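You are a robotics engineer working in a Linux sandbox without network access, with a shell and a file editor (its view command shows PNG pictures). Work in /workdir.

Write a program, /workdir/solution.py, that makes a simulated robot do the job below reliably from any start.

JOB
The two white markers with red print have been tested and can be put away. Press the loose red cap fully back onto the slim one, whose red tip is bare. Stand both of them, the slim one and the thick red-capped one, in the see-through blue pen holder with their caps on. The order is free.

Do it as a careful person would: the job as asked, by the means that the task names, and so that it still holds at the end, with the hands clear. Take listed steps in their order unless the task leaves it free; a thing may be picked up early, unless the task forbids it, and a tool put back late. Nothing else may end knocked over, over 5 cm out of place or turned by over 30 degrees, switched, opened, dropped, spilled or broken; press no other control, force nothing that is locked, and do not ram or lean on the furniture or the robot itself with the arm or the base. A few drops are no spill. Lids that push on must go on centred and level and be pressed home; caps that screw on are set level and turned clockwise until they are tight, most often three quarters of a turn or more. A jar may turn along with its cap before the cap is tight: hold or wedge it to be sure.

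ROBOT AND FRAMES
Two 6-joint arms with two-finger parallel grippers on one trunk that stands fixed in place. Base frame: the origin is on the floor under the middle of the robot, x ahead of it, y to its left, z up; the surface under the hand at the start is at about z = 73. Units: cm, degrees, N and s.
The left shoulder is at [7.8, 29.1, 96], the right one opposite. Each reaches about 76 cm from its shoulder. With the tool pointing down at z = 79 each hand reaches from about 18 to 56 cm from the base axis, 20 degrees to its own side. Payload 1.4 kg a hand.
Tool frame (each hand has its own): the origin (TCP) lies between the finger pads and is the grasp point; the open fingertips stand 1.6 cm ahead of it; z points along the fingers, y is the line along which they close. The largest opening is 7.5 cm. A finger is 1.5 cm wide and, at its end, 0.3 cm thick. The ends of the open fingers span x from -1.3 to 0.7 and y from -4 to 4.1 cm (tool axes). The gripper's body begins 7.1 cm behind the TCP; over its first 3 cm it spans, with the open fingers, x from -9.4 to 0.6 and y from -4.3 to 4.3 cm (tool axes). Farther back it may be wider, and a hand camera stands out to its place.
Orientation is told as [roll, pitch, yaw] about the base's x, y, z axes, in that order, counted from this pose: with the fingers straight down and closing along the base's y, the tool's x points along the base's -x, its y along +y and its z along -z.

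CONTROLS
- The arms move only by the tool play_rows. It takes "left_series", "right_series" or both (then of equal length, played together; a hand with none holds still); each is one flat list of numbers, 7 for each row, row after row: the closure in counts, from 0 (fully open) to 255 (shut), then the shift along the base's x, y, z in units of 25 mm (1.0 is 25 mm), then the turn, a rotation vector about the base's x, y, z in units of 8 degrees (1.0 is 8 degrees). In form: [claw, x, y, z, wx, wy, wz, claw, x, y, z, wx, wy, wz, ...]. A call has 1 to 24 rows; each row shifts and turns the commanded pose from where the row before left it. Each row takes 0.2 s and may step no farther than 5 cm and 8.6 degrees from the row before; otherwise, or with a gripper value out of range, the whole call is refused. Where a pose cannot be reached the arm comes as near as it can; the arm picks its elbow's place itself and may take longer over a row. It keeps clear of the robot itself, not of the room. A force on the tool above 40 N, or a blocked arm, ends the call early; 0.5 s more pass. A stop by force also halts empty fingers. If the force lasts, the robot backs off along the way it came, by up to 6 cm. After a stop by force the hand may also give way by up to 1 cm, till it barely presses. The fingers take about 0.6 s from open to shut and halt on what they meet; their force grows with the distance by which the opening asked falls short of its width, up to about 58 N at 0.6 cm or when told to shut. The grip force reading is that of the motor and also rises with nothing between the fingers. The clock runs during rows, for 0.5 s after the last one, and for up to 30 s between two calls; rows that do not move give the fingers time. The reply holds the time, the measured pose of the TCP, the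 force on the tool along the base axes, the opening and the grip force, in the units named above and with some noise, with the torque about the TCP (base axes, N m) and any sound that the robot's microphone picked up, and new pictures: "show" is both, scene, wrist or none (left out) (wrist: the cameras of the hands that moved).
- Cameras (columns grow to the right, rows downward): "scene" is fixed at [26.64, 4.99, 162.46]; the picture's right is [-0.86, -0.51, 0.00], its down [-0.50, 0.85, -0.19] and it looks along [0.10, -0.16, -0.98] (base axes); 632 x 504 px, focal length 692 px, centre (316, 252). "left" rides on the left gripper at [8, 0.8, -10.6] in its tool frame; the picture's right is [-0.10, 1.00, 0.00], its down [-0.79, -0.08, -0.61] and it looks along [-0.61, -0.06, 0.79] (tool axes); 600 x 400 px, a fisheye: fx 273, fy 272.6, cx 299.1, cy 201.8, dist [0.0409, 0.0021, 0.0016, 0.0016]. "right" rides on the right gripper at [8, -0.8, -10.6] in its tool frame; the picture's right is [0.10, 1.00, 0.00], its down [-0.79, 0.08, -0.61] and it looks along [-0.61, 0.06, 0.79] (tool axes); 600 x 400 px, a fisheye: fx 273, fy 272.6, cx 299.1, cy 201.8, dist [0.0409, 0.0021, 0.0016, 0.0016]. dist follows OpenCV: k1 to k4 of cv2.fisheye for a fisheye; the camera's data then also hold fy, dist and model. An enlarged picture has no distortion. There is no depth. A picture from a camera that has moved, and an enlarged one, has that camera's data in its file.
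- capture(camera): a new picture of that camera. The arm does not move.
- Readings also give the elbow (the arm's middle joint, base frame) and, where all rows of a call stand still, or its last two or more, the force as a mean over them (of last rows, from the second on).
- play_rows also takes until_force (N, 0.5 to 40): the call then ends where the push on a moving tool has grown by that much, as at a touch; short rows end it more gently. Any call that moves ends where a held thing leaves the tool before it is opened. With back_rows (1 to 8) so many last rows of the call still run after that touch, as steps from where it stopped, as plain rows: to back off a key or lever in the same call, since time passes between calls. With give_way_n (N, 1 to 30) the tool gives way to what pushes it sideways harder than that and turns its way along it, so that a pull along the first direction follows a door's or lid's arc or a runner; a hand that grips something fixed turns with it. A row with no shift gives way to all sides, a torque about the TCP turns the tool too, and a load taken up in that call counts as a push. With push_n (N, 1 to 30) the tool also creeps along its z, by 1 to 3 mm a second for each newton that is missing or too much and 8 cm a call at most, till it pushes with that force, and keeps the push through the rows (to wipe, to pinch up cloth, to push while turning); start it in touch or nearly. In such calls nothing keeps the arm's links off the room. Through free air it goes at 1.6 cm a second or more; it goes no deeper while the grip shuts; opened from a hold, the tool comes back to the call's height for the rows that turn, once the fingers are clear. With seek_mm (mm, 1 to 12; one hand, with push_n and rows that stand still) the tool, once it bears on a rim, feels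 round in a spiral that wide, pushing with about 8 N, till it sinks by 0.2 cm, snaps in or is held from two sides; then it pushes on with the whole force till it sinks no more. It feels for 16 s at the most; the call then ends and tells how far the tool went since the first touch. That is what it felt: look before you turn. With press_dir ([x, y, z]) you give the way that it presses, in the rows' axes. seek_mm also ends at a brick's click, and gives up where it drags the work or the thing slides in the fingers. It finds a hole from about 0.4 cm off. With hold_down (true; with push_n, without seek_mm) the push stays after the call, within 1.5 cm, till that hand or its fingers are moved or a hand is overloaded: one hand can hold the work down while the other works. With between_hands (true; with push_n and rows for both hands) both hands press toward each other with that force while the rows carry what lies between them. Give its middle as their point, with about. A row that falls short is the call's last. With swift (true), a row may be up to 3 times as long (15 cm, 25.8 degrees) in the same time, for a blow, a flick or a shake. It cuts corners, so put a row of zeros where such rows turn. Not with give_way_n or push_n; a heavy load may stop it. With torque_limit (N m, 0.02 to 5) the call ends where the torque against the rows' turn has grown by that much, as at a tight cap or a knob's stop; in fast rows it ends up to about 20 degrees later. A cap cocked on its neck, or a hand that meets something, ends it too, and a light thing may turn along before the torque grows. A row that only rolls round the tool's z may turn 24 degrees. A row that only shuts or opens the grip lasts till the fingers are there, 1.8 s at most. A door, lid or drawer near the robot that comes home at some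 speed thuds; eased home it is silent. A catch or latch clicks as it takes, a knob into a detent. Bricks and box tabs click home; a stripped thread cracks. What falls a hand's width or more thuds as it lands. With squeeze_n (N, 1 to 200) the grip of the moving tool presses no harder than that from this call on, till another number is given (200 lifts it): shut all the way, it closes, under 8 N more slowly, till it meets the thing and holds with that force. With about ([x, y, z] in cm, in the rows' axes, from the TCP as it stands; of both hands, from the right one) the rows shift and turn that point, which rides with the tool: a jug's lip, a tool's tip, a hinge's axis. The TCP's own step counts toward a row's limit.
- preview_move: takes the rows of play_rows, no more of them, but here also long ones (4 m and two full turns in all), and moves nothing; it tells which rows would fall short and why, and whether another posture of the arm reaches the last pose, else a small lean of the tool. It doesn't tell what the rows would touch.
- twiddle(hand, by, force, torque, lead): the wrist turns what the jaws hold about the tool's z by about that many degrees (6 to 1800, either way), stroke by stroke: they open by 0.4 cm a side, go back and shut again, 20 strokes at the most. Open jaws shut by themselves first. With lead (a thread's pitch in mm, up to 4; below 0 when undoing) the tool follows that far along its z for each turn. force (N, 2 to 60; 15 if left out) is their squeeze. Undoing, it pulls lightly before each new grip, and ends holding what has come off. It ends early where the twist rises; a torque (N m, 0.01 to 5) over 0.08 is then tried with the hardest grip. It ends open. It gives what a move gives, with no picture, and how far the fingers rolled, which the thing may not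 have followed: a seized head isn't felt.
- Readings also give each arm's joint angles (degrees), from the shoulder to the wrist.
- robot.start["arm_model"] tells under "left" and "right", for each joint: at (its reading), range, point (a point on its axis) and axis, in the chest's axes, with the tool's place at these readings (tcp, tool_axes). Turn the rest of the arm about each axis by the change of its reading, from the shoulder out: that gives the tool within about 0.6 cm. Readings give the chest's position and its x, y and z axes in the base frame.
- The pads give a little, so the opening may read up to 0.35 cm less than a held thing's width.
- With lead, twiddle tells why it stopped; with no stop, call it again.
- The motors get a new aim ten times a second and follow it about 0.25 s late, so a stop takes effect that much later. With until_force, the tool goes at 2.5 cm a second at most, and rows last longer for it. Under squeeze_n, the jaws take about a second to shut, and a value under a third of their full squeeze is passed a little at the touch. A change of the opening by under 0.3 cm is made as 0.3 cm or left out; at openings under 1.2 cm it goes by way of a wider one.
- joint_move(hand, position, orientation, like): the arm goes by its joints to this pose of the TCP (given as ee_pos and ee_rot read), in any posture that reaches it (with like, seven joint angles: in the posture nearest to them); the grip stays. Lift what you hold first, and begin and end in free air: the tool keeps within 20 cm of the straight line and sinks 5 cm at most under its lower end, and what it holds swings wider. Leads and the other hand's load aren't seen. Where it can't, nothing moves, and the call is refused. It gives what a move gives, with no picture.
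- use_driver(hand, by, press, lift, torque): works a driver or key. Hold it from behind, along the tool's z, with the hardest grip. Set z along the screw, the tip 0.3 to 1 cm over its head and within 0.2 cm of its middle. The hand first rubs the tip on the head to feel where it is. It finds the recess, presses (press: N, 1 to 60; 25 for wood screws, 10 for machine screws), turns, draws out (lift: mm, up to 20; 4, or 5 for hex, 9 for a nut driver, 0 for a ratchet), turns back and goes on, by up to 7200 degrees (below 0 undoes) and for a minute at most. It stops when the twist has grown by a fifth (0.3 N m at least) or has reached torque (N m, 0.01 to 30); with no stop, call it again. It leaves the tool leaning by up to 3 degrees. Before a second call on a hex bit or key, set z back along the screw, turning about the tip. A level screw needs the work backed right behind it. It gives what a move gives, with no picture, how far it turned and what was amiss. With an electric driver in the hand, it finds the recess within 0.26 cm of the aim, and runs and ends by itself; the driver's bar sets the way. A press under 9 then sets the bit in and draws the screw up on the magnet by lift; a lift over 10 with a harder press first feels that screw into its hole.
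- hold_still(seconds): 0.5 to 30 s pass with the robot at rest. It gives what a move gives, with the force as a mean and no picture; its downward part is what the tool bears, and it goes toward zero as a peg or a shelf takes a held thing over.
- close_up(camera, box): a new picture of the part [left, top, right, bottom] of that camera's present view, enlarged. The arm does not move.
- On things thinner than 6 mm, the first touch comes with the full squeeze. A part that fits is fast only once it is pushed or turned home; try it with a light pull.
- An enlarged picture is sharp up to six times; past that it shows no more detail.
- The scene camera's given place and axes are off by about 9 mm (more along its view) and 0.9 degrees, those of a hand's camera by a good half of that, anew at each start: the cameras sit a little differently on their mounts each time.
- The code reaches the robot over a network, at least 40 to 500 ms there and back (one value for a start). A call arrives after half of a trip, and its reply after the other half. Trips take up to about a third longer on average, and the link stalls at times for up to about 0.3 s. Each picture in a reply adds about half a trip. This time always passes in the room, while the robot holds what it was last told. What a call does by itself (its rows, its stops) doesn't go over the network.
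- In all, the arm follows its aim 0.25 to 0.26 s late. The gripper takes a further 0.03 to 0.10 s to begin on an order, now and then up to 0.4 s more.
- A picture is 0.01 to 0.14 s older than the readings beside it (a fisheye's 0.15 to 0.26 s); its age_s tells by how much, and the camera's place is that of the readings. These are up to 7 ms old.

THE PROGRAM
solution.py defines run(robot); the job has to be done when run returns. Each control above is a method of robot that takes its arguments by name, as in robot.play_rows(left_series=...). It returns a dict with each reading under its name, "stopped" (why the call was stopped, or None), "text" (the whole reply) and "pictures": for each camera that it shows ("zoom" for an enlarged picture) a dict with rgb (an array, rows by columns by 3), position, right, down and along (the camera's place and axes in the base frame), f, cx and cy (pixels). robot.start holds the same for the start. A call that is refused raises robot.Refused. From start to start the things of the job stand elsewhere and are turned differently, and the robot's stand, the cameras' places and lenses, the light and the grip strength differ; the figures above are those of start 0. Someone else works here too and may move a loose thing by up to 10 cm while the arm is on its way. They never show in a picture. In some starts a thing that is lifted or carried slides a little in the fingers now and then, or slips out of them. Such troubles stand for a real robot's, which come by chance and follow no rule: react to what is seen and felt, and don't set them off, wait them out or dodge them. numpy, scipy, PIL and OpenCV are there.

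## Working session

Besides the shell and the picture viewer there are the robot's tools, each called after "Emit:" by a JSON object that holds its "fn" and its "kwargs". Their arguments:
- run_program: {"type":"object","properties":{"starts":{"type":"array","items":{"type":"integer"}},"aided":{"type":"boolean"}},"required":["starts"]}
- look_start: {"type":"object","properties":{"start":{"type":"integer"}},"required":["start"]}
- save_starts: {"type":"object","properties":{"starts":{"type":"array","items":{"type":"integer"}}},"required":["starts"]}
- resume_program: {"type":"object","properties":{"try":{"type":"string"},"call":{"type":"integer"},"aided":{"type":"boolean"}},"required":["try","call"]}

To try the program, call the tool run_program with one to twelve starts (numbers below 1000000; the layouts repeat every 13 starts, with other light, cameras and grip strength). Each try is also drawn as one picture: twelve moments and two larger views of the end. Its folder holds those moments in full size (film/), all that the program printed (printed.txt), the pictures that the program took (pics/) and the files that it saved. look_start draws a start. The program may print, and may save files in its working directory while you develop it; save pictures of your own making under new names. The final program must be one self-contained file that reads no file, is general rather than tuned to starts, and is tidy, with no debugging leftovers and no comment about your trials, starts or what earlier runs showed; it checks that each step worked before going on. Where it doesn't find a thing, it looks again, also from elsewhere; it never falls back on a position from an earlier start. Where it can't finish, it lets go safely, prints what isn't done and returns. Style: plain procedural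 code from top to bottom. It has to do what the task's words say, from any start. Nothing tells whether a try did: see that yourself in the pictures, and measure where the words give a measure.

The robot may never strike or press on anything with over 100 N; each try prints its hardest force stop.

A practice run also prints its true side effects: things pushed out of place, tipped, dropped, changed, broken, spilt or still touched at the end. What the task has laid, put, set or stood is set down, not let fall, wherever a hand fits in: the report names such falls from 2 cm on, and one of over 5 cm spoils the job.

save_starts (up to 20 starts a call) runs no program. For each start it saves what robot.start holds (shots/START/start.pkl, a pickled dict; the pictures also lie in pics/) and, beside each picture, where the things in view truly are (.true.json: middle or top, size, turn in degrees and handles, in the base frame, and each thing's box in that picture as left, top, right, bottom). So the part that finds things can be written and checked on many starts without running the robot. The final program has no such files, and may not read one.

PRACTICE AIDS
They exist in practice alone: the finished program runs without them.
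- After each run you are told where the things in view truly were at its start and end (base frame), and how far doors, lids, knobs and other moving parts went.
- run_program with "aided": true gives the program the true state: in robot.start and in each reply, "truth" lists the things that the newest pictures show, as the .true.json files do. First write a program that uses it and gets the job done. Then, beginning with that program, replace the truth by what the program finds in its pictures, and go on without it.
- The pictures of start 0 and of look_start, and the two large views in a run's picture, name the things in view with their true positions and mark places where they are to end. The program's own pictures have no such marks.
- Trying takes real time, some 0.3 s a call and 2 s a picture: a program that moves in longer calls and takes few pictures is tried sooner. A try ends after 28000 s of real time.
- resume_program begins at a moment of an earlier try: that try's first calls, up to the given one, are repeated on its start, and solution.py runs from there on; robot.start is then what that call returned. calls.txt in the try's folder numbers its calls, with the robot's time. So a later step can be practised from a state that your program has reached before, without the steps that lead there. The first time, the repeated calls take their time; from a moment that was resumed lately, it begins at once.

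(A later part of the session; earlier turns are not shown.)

Emit:
{"fn": "run_program", "kwargs": {"starts": [3], "aided": true}}

```text
start 3: the program ran to its end; ended at 91 s after 61 calls; force stops 0; side effects: marker red is still touched; marker red/cap is still touched; picture: runs/005_start3/film.png
truly, at the start (base frame, cm): red ink permanent marker middle [39.8, 5.4, 73.8], turned 179.0 degrees; pen holder top [50.2, -4.5, 73.4], turned 12.0 degrees; red ink slim permanent marker middle [40.0, -11.6, 73.6], turned 180.0 degrees; refillable permanent marker cap middle [41.8, 16.4, 73.8], turned 117.0 degrees; black ink refillable permanent marker middle [46.4, 18.7, 73.8], turned 117.0 degrees; rubber stamp middle [44.0, 32.0, 76.9], turned -160.0 degrees; permanent marker cap middle [39.7, 0.3, 73.8], turned 179.0 degrees; slim permanent marker cap middle [29.9, -3.0, 75.1], turned 180.0 degrees; pen holder middle [50.2, -4.5, 78.4], turned 12.0 degrees; fineliner middle [49.3, -10.6, 73.5], turned -139.0 degrees; slim permanent marker cap middle [60.9, 4.3, 73.7], turned 28.0 degrees; slim whiteboard marker cap middle [64.3, 8.5, 73.7], turned 20.0 degrees; fineliner cap middle [52.8, -14.5, 73.6], turned -139.0 degrees; block of packing slips middle [59.0, 37.5, 73.5], turned -172.0 degrees; black ink slim permanent marker middle [63.3, -0.2, 73.7], turned 28.0 degrees; gel pen cap middle [68.2, 9.3, 73.6], turned -163.0 degrees
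truly, at the end (base frame, cm): red ink permanent marker middle [39.8, 5.4, 73.8], turned 179.0 degrees; pen holder top [50.2, -4.5, 73.4], turned 12.0 degrees; red ink slim permanent marker middle [31.1, -3.2, 79.4], turned 82.0 degrees; slim permanent marker cap middle [31.6, -1.7, 89.3], turned -145.0 degrees; permanent marker cap middle [39.7, 0.3, 73.8], turned 179.0 degrees; pen holder middle [50.2, -4.5, 78.4], turned 12.0 degrees; fineliner middle [49.3, -10.6, 73.5], turned -139.0 degrees; refillable permanent marker cap middle [41.8, 16.4, 73.8], turned 117.0 degrees; fineliner cap middle [52.8, -14.5, 73.6], turned -139.0 degrees; black ink refillable permanent marker middle [46.4, 18.7, 73.8], turned 117.0 degrees; slim permanent marker cap middle [60.9, 4.3, 73.7], turned 28.0 degrees; click pen middle [58.0, -21.2, 74.0], turned 104.0 degrees; curled top note middle [58.7, -22.2, 75.9], its own corners [[63.0, -21.7, 79.0], [54.7, -23.8, 79.0], [54.8, -24.6, 73.6], [63.2, -22.5, 73.6]], 36% lying open; black ink slim permanent marker middle [63.3, -0.2, 73.7], turned 28.0 degrees; slim whiteboard marker cap middle [64.3, 8.5, 73.7], turned 20.0 degrees; black ink slim whiteboard marker middle [66.0, 3.7, 73.7], turned 20.0 degrees
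358481}
[59] travel left [30. 40. 99.] rows 21 spare 0.3
[65] [18.92 58.55 93.53 59.81 28.66 54.61] [ 51.77  38.02  66.43  76.97 101.5   77.31]
[65] travel right [31.62 -3.99 84.89] rows 19 spare 0.3
[71]     right [31.66 -4.14 84.57] lag [ 0.07 -0.26  0.08] [-0.51 -0.45  0.31] F [-1.9  0.2  2. ] gap 1.12
[72]     right [31.72 -4.03 84.26] lag [ 0.16 -0.25  0.17] [-0.38 -0.62  0.25] F [-1.1 -0.1  1.5] gap 1.12
[73]     right [31.67 -4.02 83.89] lag [ 0.17 -0.26  0.2 ] [-0.49 -0.64  0.24] F [-0.1  0.   0.3] gap 1.12
[74]     right [31.61 -3.97 83.47] lag [ 0.14 -0.23  0.18] [-0.46 -0.68  0.25] F [-3.  -1.   2.3] gap 1.12
[75]     right [31.56 -3.99 83.06] lag [ 0.09 -0.24  0.17] [-0.51 -0.45  0.31] F [-1.6 -1.4  1.6] gap 1.12
[76]     right [31.54 -3.99 82.7 ] lag [ 0.03 -0.24  0.21] [-0.54 -0.58  0.32] F [-1.5 -0.8  2.3] gap 1.12
[77]     right [31.47 -3.96 82.24] lag [-0.08 -0.21  0.15] [-0.65 -0.25  0.35] F [-1.7 -1.   2.6] gap 1.12
[78]     right [31.53 -3.96 81.87] lag [-0.11 -0.2   0.18] [-0.64 -0.09  0.33] F [-2.4 -1.2  1.5] gap 1.12
[79]     right [31.72 -3.87 81.7 ] lag [ 0.03 -0.09  0.41] [-0.33 -0.17  0.08] F [-2.7  1.2  1.4] gap 1.12
[80]     right [31.76 -3.77 81.66] lag [0.07 0.01 0.77] [ 0.11  0.24 -0.14] F [-3.  -0.9  3.9] gap 1.12
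[80] -0.23
[80] travel left [31.24 -3.48 95.96] rows 20 spare 0.77
[85] TEXT ['left hand out of reach, approached as far as the arm can: row 18 (row 18: joint 4 at its end (1 is at the shoulder); short by 2.0 cm and 1.0 degrees)']
[85]     left [33.66  1.27 98.95] lag [2.42 4.75 2.99] [-2.11  1.1  -0.45] F [-4.   4.2 -0.9] gap 1.27
[86]     left [33.95  1.21 94.52] lag [2.71 4.69 2.56] [-1.36  1.35 -0.32] F [ 1.8 -1.9  2.1] gap 1.27
[88] TEXT ['left hand out of reach, approached as far as the arm can: row 6 (row 6: the arm would meet the other arm; short by 0.6 cm and 0.0 degrees)']
[88]     left [31.44 -2.63 92.59] lag [2.92 5.53 3.19] [-1.64  1.31 -0.37] F [-3.5  5.4 -0.4] gap 1.27
[88] bare mid [31.16 -2.75 79.13] axis [ 0. -0.  1.] score 0.50 cap mid [31.21 -2.17 89.98] axis [-0.  0.  1.] score 0.56
[88] TRUTH red ink slim permanent marker [31.1, -3.2, 79.4] yaw 82.0 tilt 1
[88] TRUTH slim permanent marker cap [31.6, -1.6, 89.3] yaw -145.0 tilt 7
[88] bare mid [29.68 -2.62 79.05] axis [ 0.01 -0.17  0.99] score 0.16 cap mid [31.13 -2.17 89.81] axis [-0.1  -0.05  0.99] score 0.65
[88] bare mid [30.91 -1.91 78.7 ] axis [ 0.01 -0.1   1.  ] score 0.31 cap mid [32.4  -2.81 90.47] axis [ 0.15 -0.1   0.98] score 0.76
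```

```bash
cd /workdir && ls -la . src dev runs && cat src/a_base.py src/b_vision.py
```

```text
.:
total 68
drwxr-xr-x  8 agent agent  4096 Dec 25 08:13 .
drwxr-xr-x 22 root  root   4096 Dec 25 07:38 ..
drwxr-xr-x  2 agent agent  4096 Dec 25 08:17 dev
drwxr-xr-x  2 agent agent  4096 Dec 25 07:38 pics
drwxr-xr-x  8 agent agent  4096 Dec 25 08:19 runs
drwxr-xr-x 20 agent agent  4096 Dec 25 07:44 shots
-rw-r--r--  1 agent agent 32893 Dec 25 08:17 solution.py
drwxr-xr-x  2 agent agent  4096 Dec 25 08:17 src
drwxr-xr-x  3 agent agent  4096 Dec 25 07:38 start0

dev:
total 8708
drwxr-xr-x 2 agent agent    4096 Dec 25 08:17 .
drwxr-xr-x 8 agent agent    4096 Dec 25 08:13 ..
-rw-r--r-- 1 agent agent 1175934 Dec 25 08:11 a.png
-rw-r--r-- 1 agent agent    1879 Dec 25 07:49 camerr.py
-rw-r--r-- 1 agent agent    1542 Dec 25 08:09 cappose.py
-rw-r--r-- 1 agent agent    1047 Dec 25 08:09 cappose2.py
-rw-r--r-- 1 agent agent     934 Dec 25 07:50 e1.py
-rw-r--r-- 1 agent agent    1506 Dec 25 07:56 e2.py
-rw-r--r-- 1 agent agent    4011 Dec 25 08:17 e3.py
-rw-r--r-- 1 agent agent    1303 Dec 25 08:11 fing.py
-rw-r--r-- 1 agent agent    2042 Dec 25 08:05 fiterr.py
-rw-r--r-- 1 agent agent    5868 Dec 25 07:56 lib0.py
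-rw-r--r-- 1 agent agent 2611612 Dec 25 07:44 m0.png
-rw-r--r-- 1 agent agent 2537347 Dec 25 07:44 m1.png
-rw-r--r-- 1 agent agent 2508338 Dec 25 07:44 m2.png
-rw-r--r-- 1 agent agent    1058 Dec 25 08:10 maps.py
-rw-r--r-- 1 agent agent     499 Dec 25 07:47 mont.py
-rw-r--r-- 1 agent agent     259 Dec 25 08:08 pic.py
-rw-r--r-- 1 agent agent    1682 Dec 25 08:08 prof.py
-rw-r--r-- 1 agent agent     879 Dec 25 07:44 sum.py
-rw-r--r-- 1 agent agent     987 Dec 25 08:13 t1.py

runs:
total 32
drwxr-xr-x 8 agent agent 4096 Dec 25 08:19 .
drwxr-xr-x 8 agent agent 4096 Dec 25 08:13 ..
drwxr-xr-x 4 agent agent 4096 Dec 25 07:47 002_start1
drwxr-xr-x 4 agent agent 4096 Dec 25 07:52 003_start1
drwxr-xr-x 4 agent agent 4096 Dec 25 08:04 004_start11
drwxr-xr-x 4 agent agent 4096 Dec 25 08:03 004_start2
drwxr-xr-x 4 agent agent 4096 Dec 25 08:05 004_start3
drwxr-xr-x 4 agent agent 4096 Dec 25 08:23 005_start3

src:
total 44
drwxr-xr-x 2 agent agent  4096 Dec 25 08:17 .
drwxr-xr-x 8 agent agent  4096 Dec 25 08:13 ..
-rw-r--r-- 1 agent agent  3100 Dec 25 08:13 a_base.py
-rw-r--r-- 1 agent agent  9806 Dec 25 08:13 b_vision.py
-rw-r--r-- 1 agent agent 11802 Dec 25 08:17 c_motion.py
-rw-r--r-- 1 agent agent  2099 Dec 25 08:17 d_look.py
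-rw-r--r-- 1 agent agent  2075 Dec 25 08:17 dbg.py
"""Cap the slim red marker, then stand it and the thick red marker in the blue pen holder."""
import cv2
import numpy as np
from scipy.spatial.transform import Rotation

UP = np.array([0.0, 0.0, 1.0])
DOWN = np.diag([-1.0, 1.0, -1.0])
HANDS = ("left", "right")
JOINTS = [0, 1, 3, 4, 5, 6]
STIFFNESS = np.array([80.0, 80.0, 80.0, 10.0, 10.0, 10.0])  # N m / rad
DESK = 73.0
HOLDER_RADIUS, HOLDER_HEIGHT, HOLDER_FLOOR = 4.45, 10.9, 0.4
SHOULDER, CAP_LENGTH, NIB = 9.3, 4.3, 12.7  # slim marker, cm from its butt

# Round things as pieces (from, to, radius at from, radius at to, colour), butt or mouth first.
RED, PALE, EITHER = 0, 1, 2
SLIM_BODY = [(0.0, 0.45, 0.57, 0.57, PALE), (0.45, 8.7, 0.65, 0.65, EITHER), (8.7, SHOULDER, 0.65, 0.65, PALE)]
SHAPES = {
    "bare": SLIM_BODY + [(SHOULDER, 10.4, 0.48, 0.48, PALE), (10.4, 11.3, 0.48, 0.31, PALE),
                         (11.3, 11.83, 0.31, 0.3, PALE), (11.83, NIB, 0.14, 0.1, RED)],
    "slim": SLIM_BODY + [(SHOULDER, SHOULDER + CAP_LENGTH, 0.66, 0.61, RED)],
    "thick": [(0.0, 0.6, 0.76, 0.76, PALE), (0.6, 3.0, 0.83, 0.83, EITHER), (3.0, 9.4, 0.83, 0.83, PALE),
              (9.4, 13.85, 0.87, 0.81, RED)],
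    "cap": [(0.0, CAP_LENGTH, 0.66, 0.61, RED)],
}
LENGTH = {name: pieces[-1][1] for name, pieces in SHAPES.items()}
RADIUS = {"bare": 0.65, "slim": 0.65, "thick": 0.85, "cap": 0.66}

state = {}


# ---------------------------------------------------------------- geometry

def unit(v):
    v = np.asarray(v, float)
    return v / (np.linalg.norm(v, axis=-1, keepdims=True) + 1e-12)


def turn(axis, degrees):
    return Rotation.from_rotvec(unit(axis) * np.radians(degrees)).as_matrix()


def turn_vector(R):
    return np.degrees(Rotation.from_matrix(R).as_rotvec())


def heading(degrees):
    a = np.radians(degrees)
    return np.stack([np.cos(a), np.sin(a), np.zeros_like(a)], -1)


def azimuth(v):
    return float(np.degrees(np.arctan2(v[1], v[0])))


def angle(a, b):
    return float(np.degrees(np.arccos(np.clip(unit(a) @ unit(b), -1, 1))))


def across(v, axis):
    """The part of v that is square to the unit vector axis."""
    return v - axis * np.sum(v * axis, -1, keepdims=True)


def aligning(a, b):
    """The least rotation that takes direction a to direction b."""
    return turn(np.cross(a, b) + 1e-12, angle(a, b))


def ramp(v, low, high):
    return np.clip((v - low) / (high - low), 0, 1)


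def segment_distance(points, a, b):
    t = np.clip((points - a) @ (b - a) / ((b - a) @ (b - a) + 1e-9), 0, 1)
    return np.linalg.norm(points - a - t[..., None] * (b - a), axis=-1)


def make_thing(name, foot, axis, score=1.0):
    return {"name": name, "foot": np.array(foot, float), "axis": unit(axis), "score": score}


def along(thing, s):
    return thing["foot"] + thing["axis"] * s


def middle(thing):
    return along(thing, LENGTH[thing["name"]] / 2)


def to_base(thing, pose):
    return dict(thing, foot=pose[0] + pose[1] @ thing["foot"], axis=pose[1] @ thing["axis"])


def to_tool(thing, pose):
    return dict(thing, foot=pose[1].T @ (thing["foot"] - pose[0]), axis=pose[1].T @ thing["axis"])


# ---------------------------------------------------------------- pictures

def camera_axes(view):
    return np.array([view["right"], view["down"], view["along"]], float)


def project(view, points):
    c = (np.asarray(points, float) - view["position"]) @ camera_axes(view).T
    x, y, z = c[..., 0], c[..., 1], c[..., 2]
    if view.get("model") == "fisheye":
        r = np.hypot(x, y) + 1e-9
        t = np.arctan2(r, z)
        k, t2 = view["dist"], t * t
        scale = t * (1 + t2 * (k[0] + t2 * (k[1] + t2 * (k[2] + t2 * k[3])))) / r
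    else:
        scale = 1 / np.maximum(z, 1e-3)
    return np.stack([view["cx"] + view["f"] * scale * x, view["cy"] + view.get("fy", view["f"]) * scale * y], -1)


def on_plane(view, pixel, height):
    """Where the ray through a pixel meets the level plane at that height; None if it does not."""
    x, y = (pixel[0] - view["cx"]) / view["f"], (pixel[1] - view["cy"]) / view.get("fy", view["f"])
    ray = np.array([x, y, 1.0])
    if view.get("model") == "fisheye":
        r = np.hypot(x, y) + 1e-9
        t = r
        for _ in range(5):
            t = r / np.polyval([*view["dist"][::-1], 1], t * t)
        ray = np.array([x / r * np.sin(t), y / r * np.sin(t), np.cos(t)])
    ray = unit(ray @ camera_axes(view))
    if ray[2] > -0.2:
        return None
    return view["position"] + ray * (height - view["position"][2]) / ray[2]


def in_picture(view, points, border=0):
    pixels = project(view, points)
    size = np.array(view["rgb"].shape[1::-1])
    return np.all((pixels >= border) & (pixels <= size - 1 - border), -1)


def make_view(picture):
    """A picture with its maps: 'rod' (red, pale, either, brightness) and 'holder' (blue, blue brightness)."""
    view = dict(picture, position=np.array(picture["position"], float), blurred={})
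    image = cv2.GaussianBlur(picture["rgb"].astype(np.float32), (0, 0), 0.6)
    r, g, b = image[..., 0], image[..., 1], image[..., 2]
    wood = (b < 0.6 * g) & (r > 0.95 * g) & (r < 1.75 * g) & (r > 25)
    level = float(np.median(r[wood])) if wood.mean() > 0.03 else 90.0
    red = ramp((r - g - 0.6 * np.maximum(g - b, 0) - 1.8 * np.maximum(b - g, 0)) / (r + 12), 0.12, 0.34)
    pale = ramp(np.minimum(b, r * 1.25) / (np.maximum(r, b / 1.25) + 5), 0.45, 0.75) * ramp(g / level, 0.35, 0.7)
    pale *= (1 - red) * ramp(r / (g + 5), 1.65, 1.35)
    blue = ramp((b - r) / (b + 25), 0.06, 0.18) * ramp((g - r) / (b + 25), 0.02, 0.1)
    view["wood"], view["level"] = wood, level
    view["rod"] = np.dstack([red, pale, np.minimum(red + pale, 1), np.log(r + 8)]).astype(np.float32)
    view["holder"] = np.dstack([blue, np.log(b + 15), ramp(b / (r + 5), 0.8, 1.05)]).astype(np.float32)
    return view


def pixel_size(view, point):
    """Centimetres to a pixel at that point."""
    offset = point - view["position"]
    if view.get("model") == "fisheye":
        return np.linalg.norm(offset) / view["f"]
    return abs(offset @ view["along"]) / view["f"]


def sample(view, kind, points, blur):
    """The map's values at points in space, blurred by so many pixels."""
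    step = int(np.clip(np.round(2 * np.log2(max(blur, 0.1))), -2, 9))
    if (kind, step) not in view["blurred"]:
        view["blurred"][kind, step] = cv2.GaussianBlur(view[kind], (0, 0), 2 ** (step / 2))
    pixels = project(view, points).astype(np.float32)
    return cv2.remap(view["blurred"][kind, step], pixels[..., 0], pixels[..., 1], cv2.INTER_LINEAR,
                     borderMode=cv2.BORDER_REPLICATE)


def optimise(score, spread, bands, prior=0.004, first=1500):
    """Maximise score(offsets, band) by narrowing a cloud of guesses, band by band."""
    rng = np.random.default_rng(0)
    spread = np.asarray(spread, float)
    n = len(spread)
    mean, root = np.zeros(n), np.eye(n)
    for i, band in enumerate(bands):
        for j in range(7 if i < len(bands) - 1 else 11):
            z = mean + rng.standard_normal((first if i + j == 0 else 220, n)) @ root.T
            z[0] = mean
            best = z[np.argsort(prior * np.sum(z * z, 1) - score(z * spread, band))[:24]]
            offsets = best - (mean if i + j else best[:6].mean(0))
            covariance = offsets.T @ offsets / len(best)
            if i + j:
                covariance = 0.75 * covariance + 0.25 * root @ root.T
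            mean, root = best[:12 if i + j else 6].mean(0), np.linalg.cholesky(covariance + 1e-8 * np.eye(n))
        root = root * 1.5
    return mean * spread, float(score(mean[None] * spread, bands[-1])[0])


# ---------------------------------------------------------------- finding markers and the cap

def outline(name, spacing=0.4):
    """Probes on a shape's outline: s, radius, sideways part, part along the axis, colour, is a seam, weight."""
    pieces = SHAPES[name]
    probes = []
    for s0, s1, r0, r1, colour in pieces:
        n = max(1, int(round((s1 - s0) / spacing)))
        for t in (np.arange(n) + 0.5) / n:
            probes += [(s0 + t * (s1 - s0), r0 + t * (r1 - r0), side, 0, colour, 0, (s1 - s0) / n) for side in (-1, 1)]
    rims = [(0.0, pieces[0][2], -1, pieces[0][4], 0), (pieces[-1][1], pieces[-1][3], 1, pieces[-1][4], 0)]
    if len(pieces) > 1:
        rims.append((pieces[-1][0], pieces[-1][2], -1, RED, 1))
    if name == "bare":
        rims.append((pieces[-2][1], pieces[-2][3], 1, PALE, 1))
    weight = 0.35 if name == "cap" else 0.7
    for s, radius, way, colour, seam in rims:
        for a in np.radians([-40, -15, 15, 40]):
            probes.append((s, radius, np.sin(a), way * np.cos(a), colour, seam, weight))
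    return np.array(probes)


def outline_scores(view, probes, feet, axes, band):
    """For each guess and each probe: is the thing's colour inside the outline, and not outside?"""
    s, radius, side, end, colour, seam = (probes[:, i][None, :, None] for i in range(6))
    axes = axes[:, None]
    centres = feet[:, None] + axes * s
    rays = unit(centres - view["position"])
    sideways = unit(np.cross(axes, rays))
    facing = np.cross(axes, sideways)
    away = np.where((seam > 0) | (end * np.sum(axes * rays, -1, keepdims=True) > 0), 1, -1)
    points = centres + radius * (side * sideways + np.abs(end) * away * facing)
    normals = side * sideways + end * np.cross(rays, sideways)
    pixel = pixel_size(view, centres[len(centres) // 2].mean(0))
    band = max(band, 1.2 * pixel)
    inner = sample(view, "rod", points - normals * np.minimum(band, np.maximum(radius, 0.3 * np.abs(end))), 0.5 * band / pixel)
    outer = sample(view, "rod", points + normals * band, 0.5 * band / pixel)
    index, colour = np.arange(len(probes)), colour.ravel().astype(int)
    contrast = ramp(np.abs(inner[..., 3] - outer[..., 3]), 0.15, 0.5) * (colour != RED)
    return inner[:, index, colour] - outer[:, index, colour] * (1 - 0.6 * contrast)


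def fit_thing(view, guess, shift, swing, bands, span=None, first=1500):
    """Fit a shape to a picture. shift: spread along x, y, z (cm); swing: spread of its axis, level and upward (deg)."""
    name, axis = guess["name"], guess["axis"]
    probes = outline(name, 0.2 if name == "cap" or span else 0.4)
    span = span or (0, LENGTH[name])
    keep = (probes[:, 0] >= span[0]) & (probes[:, 0] <= span[1])
    shown = keep & in_picture(view, guess["foot"] + probes[:, :1] * axis, 3)
    if probes[shown, 6].sum() < 0.4 * probes[keep, 6].sum():
        return dict(guess, score=0.0)
    probes = probes[shown]
    weights = probes[:, 6] / probes[:, 6].sum()
    pivot = weights @ probes[:, 0]
    level = unit(np.cross(UP if abs(axis[2]) < 0.9 else [1, 0, 0], axis))
    swings = np.array([level, np.cross(axis, level)])

    def placed(x):
        axes = unit(axis + np.radians(x[:, 3:]) @ swings)
        return along(guess, pivot) + x[:, :3] - pivot * axes, axes

    x, score = optimise(lambda x, band: outline_scores(view, probes, *placed(x), band) @ weights,
                        [*shift, *swing], bands, first=first)
    feet, axes = placed(x[None])
    return make_thing(name, feet[0], axes[0], score)


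def red_spots(view, height):
    """Places at that height where the picture shows something red, the largest first."""
    count, _, stats, centres = cv2.connectedComponentsWithStats((view["rod"][..., RED] > 0.55).astype(np.uint8))
    spots = []
    for i in 1 + np.argsort(-stats[1:, 4]):
        point = on_plane(view, centres[i], height)
        if point is not None and 5 < point[0] < 80 and abs(point[1]) < 55:
            if stats[i, 4] >= 2 and 0.06 < stats[i, 4] * pixel_size(view, point) ** 2 < 16:
                spots.append(point)
    return spots[:14]


def rough_guesses(view, name, standing=False):
    """Likely places of a thing on the desk, one for each red spot, the best first."""
    probes = outline(name, 0.7)
    weights = probes[:, 6] / probes[:, 6].sum()
    guesses = []
    for spot in red_spots(view, DESK + (CAP_LENGTH / 2 if standing else RADIUS[name])):
        if standing:
            dx, dy = (g.ravel() for g in np.meshgrid(np.linspace(-1, 1, 9), np.linspace(-1, 1, 9)))
            feet = spot + np.c_[dx, dy, np.full(dx.size, -CAP_LENGTH / 2)]
            axes = np.tile(UP, (dx.size, 1))
        else:
            a, s, d = (g.ravel() for g in np.meshgrid(np.arange(0, 360, 5.0), np.arange(0.8, LENGTH[name], 0.6), [-0.2, 0.2]))
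            axes = heading(a)
            feet = spot - axes * s[:, None] + heading(a + 90) * d[:, None]
        scores = outline_scores(view, probes, feet, axes, 0.4) @ weights
        best = int(np.argmax(scores))
        guesses.append(make_thing(name, feet[best], axes[best], float(scores[best])))
    distinct = []
    for guess in sorted(guesses, key=lambda g: -g["score"]):
        if all(np.linalg.norm(middle(guess) - middle(other)) > 1.5 for other in distinct):
            distinct.append(guess)
    return distinct
```

```bash
cd /workdir && cat src/c_motion.py src/d_look.py src/dbg.py dev/e3.py
```

```text
# ---------------------------------------------------------------- the arms

PAD = np.array([-0.3, 0.0, 1.0])  # tool frame: where the fingertips hold a round thing
CAMERA = np.array([8.0, 0.0, -10.6])


def link_angles(arm, pose):
    """The six angles of the arm's links for a pose of the tool; NaN out of reach."""
    p, R = pose
    wrist = p + R @ arm["wrist"] - arm["base"]
    bearing = np.arctan2(wrist[1], wrist[0])
    out = np.array([np.cos(bearing), np.sin(bearing), 0.0])
    z = R[:, 2]
    pitch = np.arctan2(z @ out, z[2]) % (2 * np.pi)
    upper, fore, last = arm["links"]
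    r, h = wrist @ out - arm["shoulder"] - last * np.sin(pitch), wrist[2] - last * np.cos(pitch)
    d = np.hypot(r, h)
    if not abs(upper - fore) < d < upper + fore:
        return np.full(6, np.nan)
    shoulder = np.arctan2(r, h) - np.arccos((upper ** 2 + d ** 2 - fore ** 2) / (2 * upper * d))
    elbow = np.pi - np.arccos((upper ** 2 + fore ** 2 - d ** 2) / (2 * upper * fore))
    unrolled = out * np.cos(pitch) - UP * np.sin(pitch)
    swing = np.arcsin(np.clip(z[1] * out[0] - z[0] * out[1], -1, 1))
    roll = np.arctan2(-unrolled @ R[:, 1], unrolled @ R[:, 0])
    return np.degrees([bearing, shoulder, elbow, pitch - shoulder - elbow, swing, roll])


def make_arm(start, hand):
    model = start["arm_model"][hand]
    chest, origin = np.array(start["chest axes"]).T, np.array(start["chest position"])
    points = np.array(model["point"])[JOINTS] @ chest.T + origin
    axes = unit(np.array(model["axis"])[JOINTS] @ chest.T)
    pose = chest @ model["tcp"] + origin, Rotation.from_matrix(chest @ np.array(model["tool_axes"]).T).as_matrix()
    wrist, z = points[5] + axes[5] * ((points[4] - points[5]) @ axes[5]), pose[1][:, 2]
    arm = {"at": np.array(model["at"])[JOINTS], "range": np.array(model["range"])[JOINTS], "points": points,
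           "axes": axes, "pose": pose, "wrist": pose[1].T @ (wrist - pose[0]),
           "base": np.r_[points[0, :2], points[1, 2]], "shoulder": np.linalg.norm((points[1] - points[0])[:2]),
           "links": np.linalg.norm(np.diff([points[1], points[2], points[3], wrist], axis=0), axis=1),
           "sign": np.sign([axes[0, 2], 1, 1, 1, axes[4] @ np.cross(z, axes[1]), axes[5] @ z])}
    arm["zero"] = arm["at"] - arm["sign"] * link_angles(arm, pose)
    return arm


def joints_for(hand, pose):
    arm = state["arm"][hand]
    return arm["zero"] + arm["sign"] * link_angles(arm, pose)


def chain(hand, joints):
    """The tool's pose at these joint angles, and each joint's place and axis."""
    arm = state["arm"][hand]
    turns = Rotation.from_rotvec(arm["axes"] * np.radians(joints - arm["at"])[:, None]).as_matrix()
    R, t, points, axes = np.eye(3), np.zeros(3), [], []
    for point, axis, Q in zip(arm["points"], arm["axes"], turns):
        points.append(R @ point + t)
        axes.append(R @ axis)
        R, t = R @ Q, t + R @ (point - Q @ point)
    return (R @ arm["pose"][0] + t, R @ arm["pose"][1]), np.array(points), np.array(axes)


def joint_margin(hand, pose):
    """Degrees to the nearest joint limit or to a stretched elbow."""
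    joints, limits = joints_for(hand, pose), state["arm"][hand]["range"]
    margins = np.minimum(joints - limits[:, 0], limits[:, 1] - joints) - [0, 0, 24, 0, 0, 0]
    return -99.0 if np.isnan(margins).any() else float(margins.min())


def hand_pose(hand):
    reply = state["reply"]
    R = Rotation.from_euler("xyz", reply[hand + "_ee_rot"], degrees=True).as_matrix() @ DOWN
    return np.array(reply[hand + "_ee_pos"], float), R


def finger_gap(hand):
    return float(state["reply"][hand + "_finger_gap"])


def raised(pose, height):
    return pose[0] + UP * height, pose[1]


def other_hand(hand):
    return HANDS[1 - HANDS.index(hand)]


# ---------------------------------------------------------------- keeping clear

def hand_spheres(gap, held=None):
    """The hand as spheres (x, y, z, radius) in the tool frame; the first two are the fingertips."""
    finger = [(-0.3, 1.0, 0.3), (0.0, -0.5, 0.5), (-1.2, -0.5, 0.5), (-0.1, -2.3, 0.75), (-2.6, -2.3, 0.6),
              (-0.4, -4.2, 1.05), (-2.6, -4.2, 1.0), (-4.8, -4.2, 0.9)] + [(x, -6.1, 1.3) for x in (-0.6, -3.1, -5.6, -8.1)]
    spheres = [(x, side * (gap / 2 + r), z, r) for x, z, r in finger for side in (-1, 1)]
    spheres += [(x, y, -8.4, 1.5) for x in (-0.8, -3.2, -5.6, -8.0) for y in (-2.9, 0, 2.9)]
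    spheres += [(-4.4, 0, -12, 3.5), (-4.4, 0, -16.6, 5), (-4.4, 0, -23, 6), (2, 0, -12.5, 1.3), (5, 0, -12, 1.3), (8.6, 0, -11.4, 2.4)]
    if held:
        spheres += [(*along(held, s), RADIUS[held["name"]]) for s in np.linspace(0.5, LENGTH[held["name"]] - 0.5, 7)]
    return np.array(spheres)


def placed_spheres(spheres, pose):
    return pose[0] + spheres[:, :3] @ pose[1].T, spheres[:, 3]


def clearance(points, radii, ignore=None):
    """The least distance from these spheres to the holder and to the job's things on the desk."""
    least = 99.0
    holder = state["holder"]
    if holder:
        out = np.linalg.norm(points[:, :2] - holder["top"][:2], axis=1) - HOLDER_RADIUS
        over = points[:, 2] - DESK - HOLDER_HEIGHT - (3.6 if state["stored"] else 0)
        least = np.min(np.where((out > 0) & (over > 0), np.hypot(out, over), np.maximum(out, over)) - radii)
    for name, thing in state["things"].items():
        if name != ignore:
            distances = segment_distance(points, thing["foot"], along(thing, LENGTH[name]))
            least = min(least, np.min(distances - radii) - RADIUS[name])
    return float(least)


def clearance_of_hands(points, radii, hand):
    """The least distance from these spheres to the other hand."""
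    other = other_hand(hand)
    centres, sizes = placed_spheres(hand_spheres(finger_gap(other), state["held"][other]), hand_pose(other))
    return float(np.min(np.linalg.norm(points[:, None] - centres, axis=2) - radii[:, None] - sizes))


# ---------------------------------------------------------------- moving

def play(hand, poses, rest=0, **options):
    """Take the aim through these poses, a row for each. False if the arm was stopped."""
    rows, (p0, R0) = [], state["aim"][hand]
    for p, R in poses:
        rows.append([state["claw"][hand], *((p - p0) / 2.5), *(turn_vector(R @ R0.T) / 8)])
        p0, R0 = p, R
    rows += [[state["claw"][hand], 0, 0, 0, 0, 0, 0]] * rest
    state["aim"][hand] = p0, R0
    for i in range(0, len(rows), 24):
        series = [float(v) for row in rows[i:i + 24] for v in row]
        reply = state["reply"] = state["robot"].play_rows(**{hand + "_series": series}, **options)
        debug_reply(hand, reply)
        if reply["stopped"]:
            state["aim"][hand] = hand_pose(hand)
            return False
    return True


def move(hand, pose, step=2.0, rest=0):
    """Take the aim along a straight line."""
    p0, R0 = state["aim"][hand]
    shift, swing = pose[0] - p0, turn_vector(pose[1] @ R0.T)
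    n = int(max(np.linalg.norm(shift) / step, np.linalg.norm(swing) / 6)) + 1
    return play(hand, [(p0 + shift * i / n, Rotation.from_rotvec(np.radians(swing) * i / n).as_matrix() @ R0)
                       for i in range(1, n + 1)], rest)


def steer(hand, pose, step=1.0):
    """Move the aim by as much as the measured pose is off the wanted one."""
    (p, R), (aim_p, aim_R) = hand_pose(hand), state["aim"][hand]
    return move(hand, (aim_p + pose[0] - p, pose[1] @ R.T @ aim_R), step)


def settle(hand, pose, tolerance=0.12, tries=4):
    """Bring the measured pose to the wanted one, against the joints' friction."""
    for _ in range(tries):
        p, R = hand_pose(hand)
        if np.linalg.norm(pose[0] - p) < tolerance and np.linalg.norm(turn_vector(pose[1] @ R.T)) < 8 * tolerance:
            break
        if not steer(hand, pose) or np.linalg.norm(state["aim"][hand][0] - hand_pose(hand)[0]) > 2.0:
            return False
    return True


def grip(hand, gap, squeeze=200):
    """Open the fingers to gap, or shut them with 0."""
    state["claw"][hand] = 255 * (1 - gap / 7.5)
    play(hand, [], 1, squeeze_n=squeeze)
    play(hand, [], 2)


def joint_path(hand, poses):
    """Row-sized steps from pose to pose, even in the joints; None if one is out of reach."""
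    path = []
    for a, b in zip(poses, poses[1:]):
        qa, qb = joints_for(hand, a), joints_for(hand, b)
        if np.isnan(qa + qb).any():
            return None
        n = int(max(np.abs(qb - qa).max() / 7, np.linalg.norm(b[0] - a[0]) / 3)) + 1
        while True:
            leg = [chain(hand, qa + (qb - qa) * i / n)[0] for i in range(1, n)] + [b]
            if all(np.linalg.norm(d[0] - c[0]) < 3.2 and np.trace(d[1] @ c[1].T) > 1 + 2 * np.cos(np.radians(8))
                   for c, d in zip([a] + leg, leg)):
                break
            n += 1 + n // 6
        path += leg
    return path


def lifted(hand, pose, spheres, floor):
    """The pose raised till all of the hand is above floor, drawn toward the shoulder if reach needs it."""
    points, radii = placed_spheres(spheres, pose)
    p, R = raised(pose, max(0.0, floor - np.min(points[:, 2] - radii)))
    inward = unit(across(state["arm"][hand]["base"] - p, UP))
    options = [(p + inward * d, R) for d in (0, 2, 4, 7, 10, 14, -3, -6)]
    return next((o for o in options if joint_margin(hand, o) > 0), pose)


def parking_pose(hand):
    side = 1 if hand == "left" else -1
    return np.array([30.0, side * 40.0, 99.0]), turn(UP, side * 20) @ turn([0, 1, 0], -25) @ DOWN


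def travel(hand, goal):
    """Go to a pose over the things on the desk, by the shortest of a few ways that keeps clear."""
    start = state["aim"][hand]
    spheres = hand_spheres(max(finger_gap(hand), 7.5 * (1 - state["claw"][hand] / 255)), state["held"][hand])

    def room(pose):
        points, radii = placed_spheres(spheres, pose)
        return np.array([clearance(points, radii), clearance_of_hands(points, radii, hand),
                         np.min(points[:, 2] - radii) - DESK - 6])

    wanted = np.minimum(3.0, np.minimum(room(start), room(goal)) - 0.3)
    best, best_room = None, -np.inf
    for floor, detour in [(8, 0), (13, 0), (18, 0), (24, 0), (18, 1)]:
        stops = [start, lifted(hand, start, spheres, DESK + floor)] + [parking_pose(hand)] * detour
        path = joint_path(hand, stops + [lifted(hand, goal, spheres, DESK + floor), goal])
        if path:
            spare = min(np.min(room(pose) - wanted) for pose in path)
            if spare > best_room:
                best, best_room = path, spare
            if spare >= 0:
                break
    debug("travel", hand, goal[0], "rows", best and len(best), "spare", best_room)
    return best is not None and best_room > -1.5 and play(hand, best)


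def park(hand):
    pose = parking_pose(hand)
    if np.linalg.norm(state["aim"][hand][0] - pose[0]) > 1 and not travel(hand, pose):
        move(hand, raised(hand_pose(hand), 5))
        travel(hand, pose)


def lower(hand, pose, beyond, step=0.4):
    """Go straight down to the pose and at most `beyond` farther, till something bears the hand.

    Returns how far above the pose the hand came to rest, or None if it met nothing."""
    stalled = 0.0
    while True:
        before = hand_pose(hand)[0]
        if before[2] < pose[0][2] - beyond:
            return None
        aim_p, aim_R = state["aim"][hand]
        correction = np.clip(0.6 * (pose[0] - before), -0.25, 0.25) * [1, 1, 0] * (stalled == 0)
        moved = move(hand, (aim_p + correction - UP * step, aim_R), 0.5)
        sunk = before[2] - hand_pose(hand)[0][2]
        stalled = stalled + step - sunk if sunk < 0.5 * step else 0.0
        lag = hand_pose(hand)[0][2] - state["aim"][hand][0][2]
        if not moved or (stalled > 0.25 and lag > 0.75) or lag > 1.4:
            return float(hand_pose(hand)[0][2] - pose[0][2])


# ---------------------------------------------------------------- looking

def mounted(picture, camera):
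    view = make_view(picture)
    if camera in HANDS:
        view["position"] = view["position"] + hand_pose(camera)[1] @ state["mount"][camera]
    return view


def look(camera):
    reply = state["robot"].capture(camera=camera)
    state["truth"] = reply.get("truth", [])
    view = state["view"][camera] = mounted(reply["pictures"][camera], camera)
    return view


def look_closely(camera, points, margin):
    """An enlarged view of these points, with margin (cm) all round; the plain view if they fill it."""
    lens = state["view"][camera]
    if camera in HANDS:
        (p, R), (offset, axes) = hand_pose(camera), state["lens"][camera]
        right, down, ahead = axes @ R.T
        lens = dict(lens, position=p + R @ (offset + state["mount"][camera]), right=right, down=down, along=ahead)
    points = np.array(points)
    pixels, size = project(lens, points), np.array(lens["rgb"].shape[1::-1])
    pad = margin / pixel_size(lens, points.mean(0))
    low, high = np.maximum(pixels.min(0) - pad, 0), np.minimum(pixels.max(0) + pad, size)
    if np.min(high - low) < 12 or np.max(high - low) > 330:
        return look(camera)
    reply = state["robot"].close_up(camera=camera, box=[int(v) for v in (*low, *high)])
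    state["truth"] = reply.get("truth", [])
    return mounted(reply["pictures"]["zoom"], camera)


def ends(thing):
    return [thing["foot"], along(thing, LENGTH[thing["name"]])]


def begin(robot):
    start = robot.start
    state.clear()
    state.update(robot=robot, reply=start, things={}, holder=None, stored=[], arm={}, aim={}, claw={}, lens={},
                 held=dict.fromkeys(HANDS), mount={hand: np.zeros(3) for hand in HANDS}, view=dict(start["pictures"]))
    for hand in HANDS:
        picture = start["pictures"][hand]
        p, R = state["aim"][hand] = hand_pose(hand)
        state["arm"][hand] = make_arm(start, hand)
        state["claw"][hand] = 0
        state["lens"][hand] = R.T @ (picture["position"] - p), camera_axes(picture) @ R

np.set_printoptions(precision=2, suppress=True, linewidth=200)
VERBOSE = [0]
def debug(*a):
    print(f"[{state['reply']['time']:.0f}]", *[np.round(x, 2) if isinstance(x, (float, np.floating)) else x for x in a])
def debug_reply(hand, r):
    if r["stopped"]:
        debug("STOP", r["stopped"])
    extra = [l for l in r["text"].split("\n") if not l.startswith(("time", "left_", "right_", "chest", "left joints", "right joints"))]
    if extra:
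        debug("TEXT", extra)
    if VERBOSE[0]:
        p, R = hand_pose(hand); pc, Rc = state["aim"][hand]
        debug("   ", hand, p, "lag", p - pc, turn_vector(R @ Rc.T), "F", np.array(r[hand + "_ft_force"]), "gap", r[hand + "_finger_gap"])
def show(t):
    return t and f"{t['name']} mid {middle(t)} axis {t['axis']} score {t['score']:.2f}"
def debug_fit(view, things, tag):
    im = np.ascontiguousarray(view["rgb"][:, :, ::-1]).copy()
    im = np.clip(im.astype(float) * min(2.0, 130 / view["level"]), 0, 255).astype(np.uint8)
    for t in things:
        if "top" in t:
            pts = holder_marks(t)
        else:
            pr = outline(t["name"], 0.3)
            c = t["foot"] + pr[:, :1] * t["axis"]; d = unit(c - view["position"]); n = unit(np.cross(t["axis"], d)); f = np.cross(t["axis"], n)
            away = np.where((pr[:, 5] > 0) | (pr[:, 3] * (d @ t["axis"]) > 0), 1, -1)
            pts = c + pr[:, 1:2] * (pr[:, 2:3] * n + (np.abs(pr[:, 3]) * away)[:, None] * f)
        for u, v in project(view, pts):
            if abs(u) < 5000 and abs(v) < 5000:
                cv2.circle(im, (int(u * 16), int(v * 16)), 18, (0, 255, 0), -1, cv2.LINE_AA, 4)
    state["nfit"] = state.get("nfit", 0) + 1
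    cv2.putText(im, tag + " " + " ".join(f"{t['score']:.2f}" for t in things), (5, im.shape[0] - 8), 0, 0.7, (0, 255, 255), 2)
    cv2.imwrite(f"fit_{state['nfit']:03d}_{tag}.jpg", im)
def debug_truth(*names):
    for t in state.get("truth", []):
        if t["name"] in names and "centre" in t and t["centre"][0] < 60.5:
            debug("TRUTH", t["name"], t["centre"], "yaw", t["yaw"], "tilt", t["tilt"])
def holding_pose(thing, s, toward, lean, roll=0.0):
    """The tool with its pads at s on a thing, its camera on the side `toward`, leaning that way from upright."""
    c, n = np.cos(np.radians(lean)), np.sin(np.radians(lean))
    x, z = toward * c - UP * n, -UP * c - toward * n
    R = turn(toward, roll) @ np.c_[x, np.cross(z, x), z]
    return along(thing, s) - R @ PAD, R
def pose_for(held, foot, axis, az):
    R = aligning(held["axis"], axis)
    f = R @ across(-CAMERA * [1, 0, 0] if abs(held["axis"][2]) > .8 else UP, held["axis"])
    R = turn(axis, az - azimuth(f)) @ R
    return foot - R @ held["foot"], R
def two_view(guess, views, spans=None):
    fits = [fit_thing(v, guess, [.8, .8, .8], [4, 4], [.45, .25, .12, .05]) for v in views]
    return fits
def run(robot):
    begin(robot)
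    T = {t["name"]: t for t in robot.start["truth"] if "centre" in t and t["centre"][0] < 60.5}
    state["holder"] = {"top": np.array(T["pen holder"]["centre"]) + [0, 0, 5.5]}
    bare = make_thing("bare", np.array(T["red ink slim permanent marker"]["centre"]) + [0, 6.35, 0.05], [0, -1, 0])
    cap = make_thing("cap", np.array(T["slim permanent marker cap"]["centre"]) - [0, 0, 2.1], UP)
    for h in HANDS: park(h)
    look("scene"); look_closely("scene", [state["holder"]["top"]], 7.5)
    for h in HANDS: look(h)
    h = "right"
    g = holding_pose(bare, 7.6, bare["axis"], 25)
    grip(h, 3.4); travel(h, raised(g, 6)); look(h); move(h, raised(g, 2)); settle(h, raised(g, 1.5))
    v = look(h); f = fit_thing(v, bare, [1, 1, .7], [4, 3], [.6, .3, .15, .08]); debug_fit(v, [f], "bare"); debug(show(f))
    VERBOSE[0] = 1
    g = holding_pose(f, 7.6, unit(across(f["axis"], UP)), 25)
    debug(lower(h, g, 1.2)); grip(h, 0); state["held"][h] = to_tool(f, hand_pose(h))
    state["held"][h]["foot"][1] = 0; state["held"][h]["axis"][1] = 0
    VERBOSE[0] = 0
    move(h, raised(hand_pose(h), 8))
    v = look(h); f = fit_thing(v, to_base(state["held"][h], hand_pose(h)), [.3, .3, .3], [3, 3], [.3, .15, .06]); debug_fit(v, [f], "held")
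    debug("held", state["held"][h], to_tool(f, hand_pose(h)))
    state["held"][h] = to_tool(f, hand_pose(h))
    park(h)
    h = "left"
    g = holding_pose(cap, 2.7, heading(170.), 20)
    grip(h, 4); travel(h, raised(g, 7)); look(h); move(h, raised(g, 3.5)); settle(h, raised(g, 3))
    v = look_closely(h, ends(cap), 3); f = fit_thing(v, cap, [1, 1, .5], [3, 3], [.5, .25, .12, .05]); debug_fit(v, [f], "cap"); debug(show(f))
    g = holding_pose(dict(f, axis=UP, foot=middle(f) - UP * 2.15), 2.7, heading(170.), 20)
    VERBOSE[0] = 1
    steer(h, raised(g, 1.5)); settle(h, g); grip(h, 0, 30); state["held"][h] = to_tool(f, hand_pose(h))
    VERBOSE[0] = 0
    move(h, raised(hand_pose(h), 8))
    c = to_base(state["held"][h], hand_pose(h))
    v = look_closely(h, ends(c), 2); f = fit_thing(v, c, [.3, .3, .3], [3, 3], [.3, .15, .06]); debug_fit(v, [f], "heldcap")
    debug("held", state["held"][h], to_tool(f, hand_pose(h)))
    state["held"][h] = to_tool(f, hand_pose(h))
    park(h)
    spot = np.array([31, -3, DESK])
    pr = pose_for(state["held"]["right"], spot, UP, 125)
    pl = pose_for(state["held"]["left"], spot + UP * (NIB + 1.5), UP, 25)
    debug(joints_for("right", pr), joints_for("left", pl))
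    travel("right", raised(pr, 3))
    VERBOSE[0] = 1
    debug(lower("right", pr, 1.2))
    travel("left", raised(pl, 4)); move("left", pl); settle("left", pl)
    look("scene")
    m = to_base(state["held"]["right"], hand_pose("right")); c = to_base(state["held"]["left"], hand_pose("left"))
    debug(show(m), show(c)); debug_truth("red ink slim permanent marker", "slim permanent marker cap")
    for h in HANDS:
        look(h)
        v = look_closely(h, [along(m, 6), along(c, 4.3)], 2)
        a, b = two_view(m, [v])[0], two_view(c, [v])[0]
        debug_fit(v, [a, b], "align" + h); debug(show(a), show(b))
    import pickle
    pickle.dump({k: state[k] for k in ("aim", "held", "claw", "arm", "lens", "holder")}, open("state.pkl", "wb"))
```

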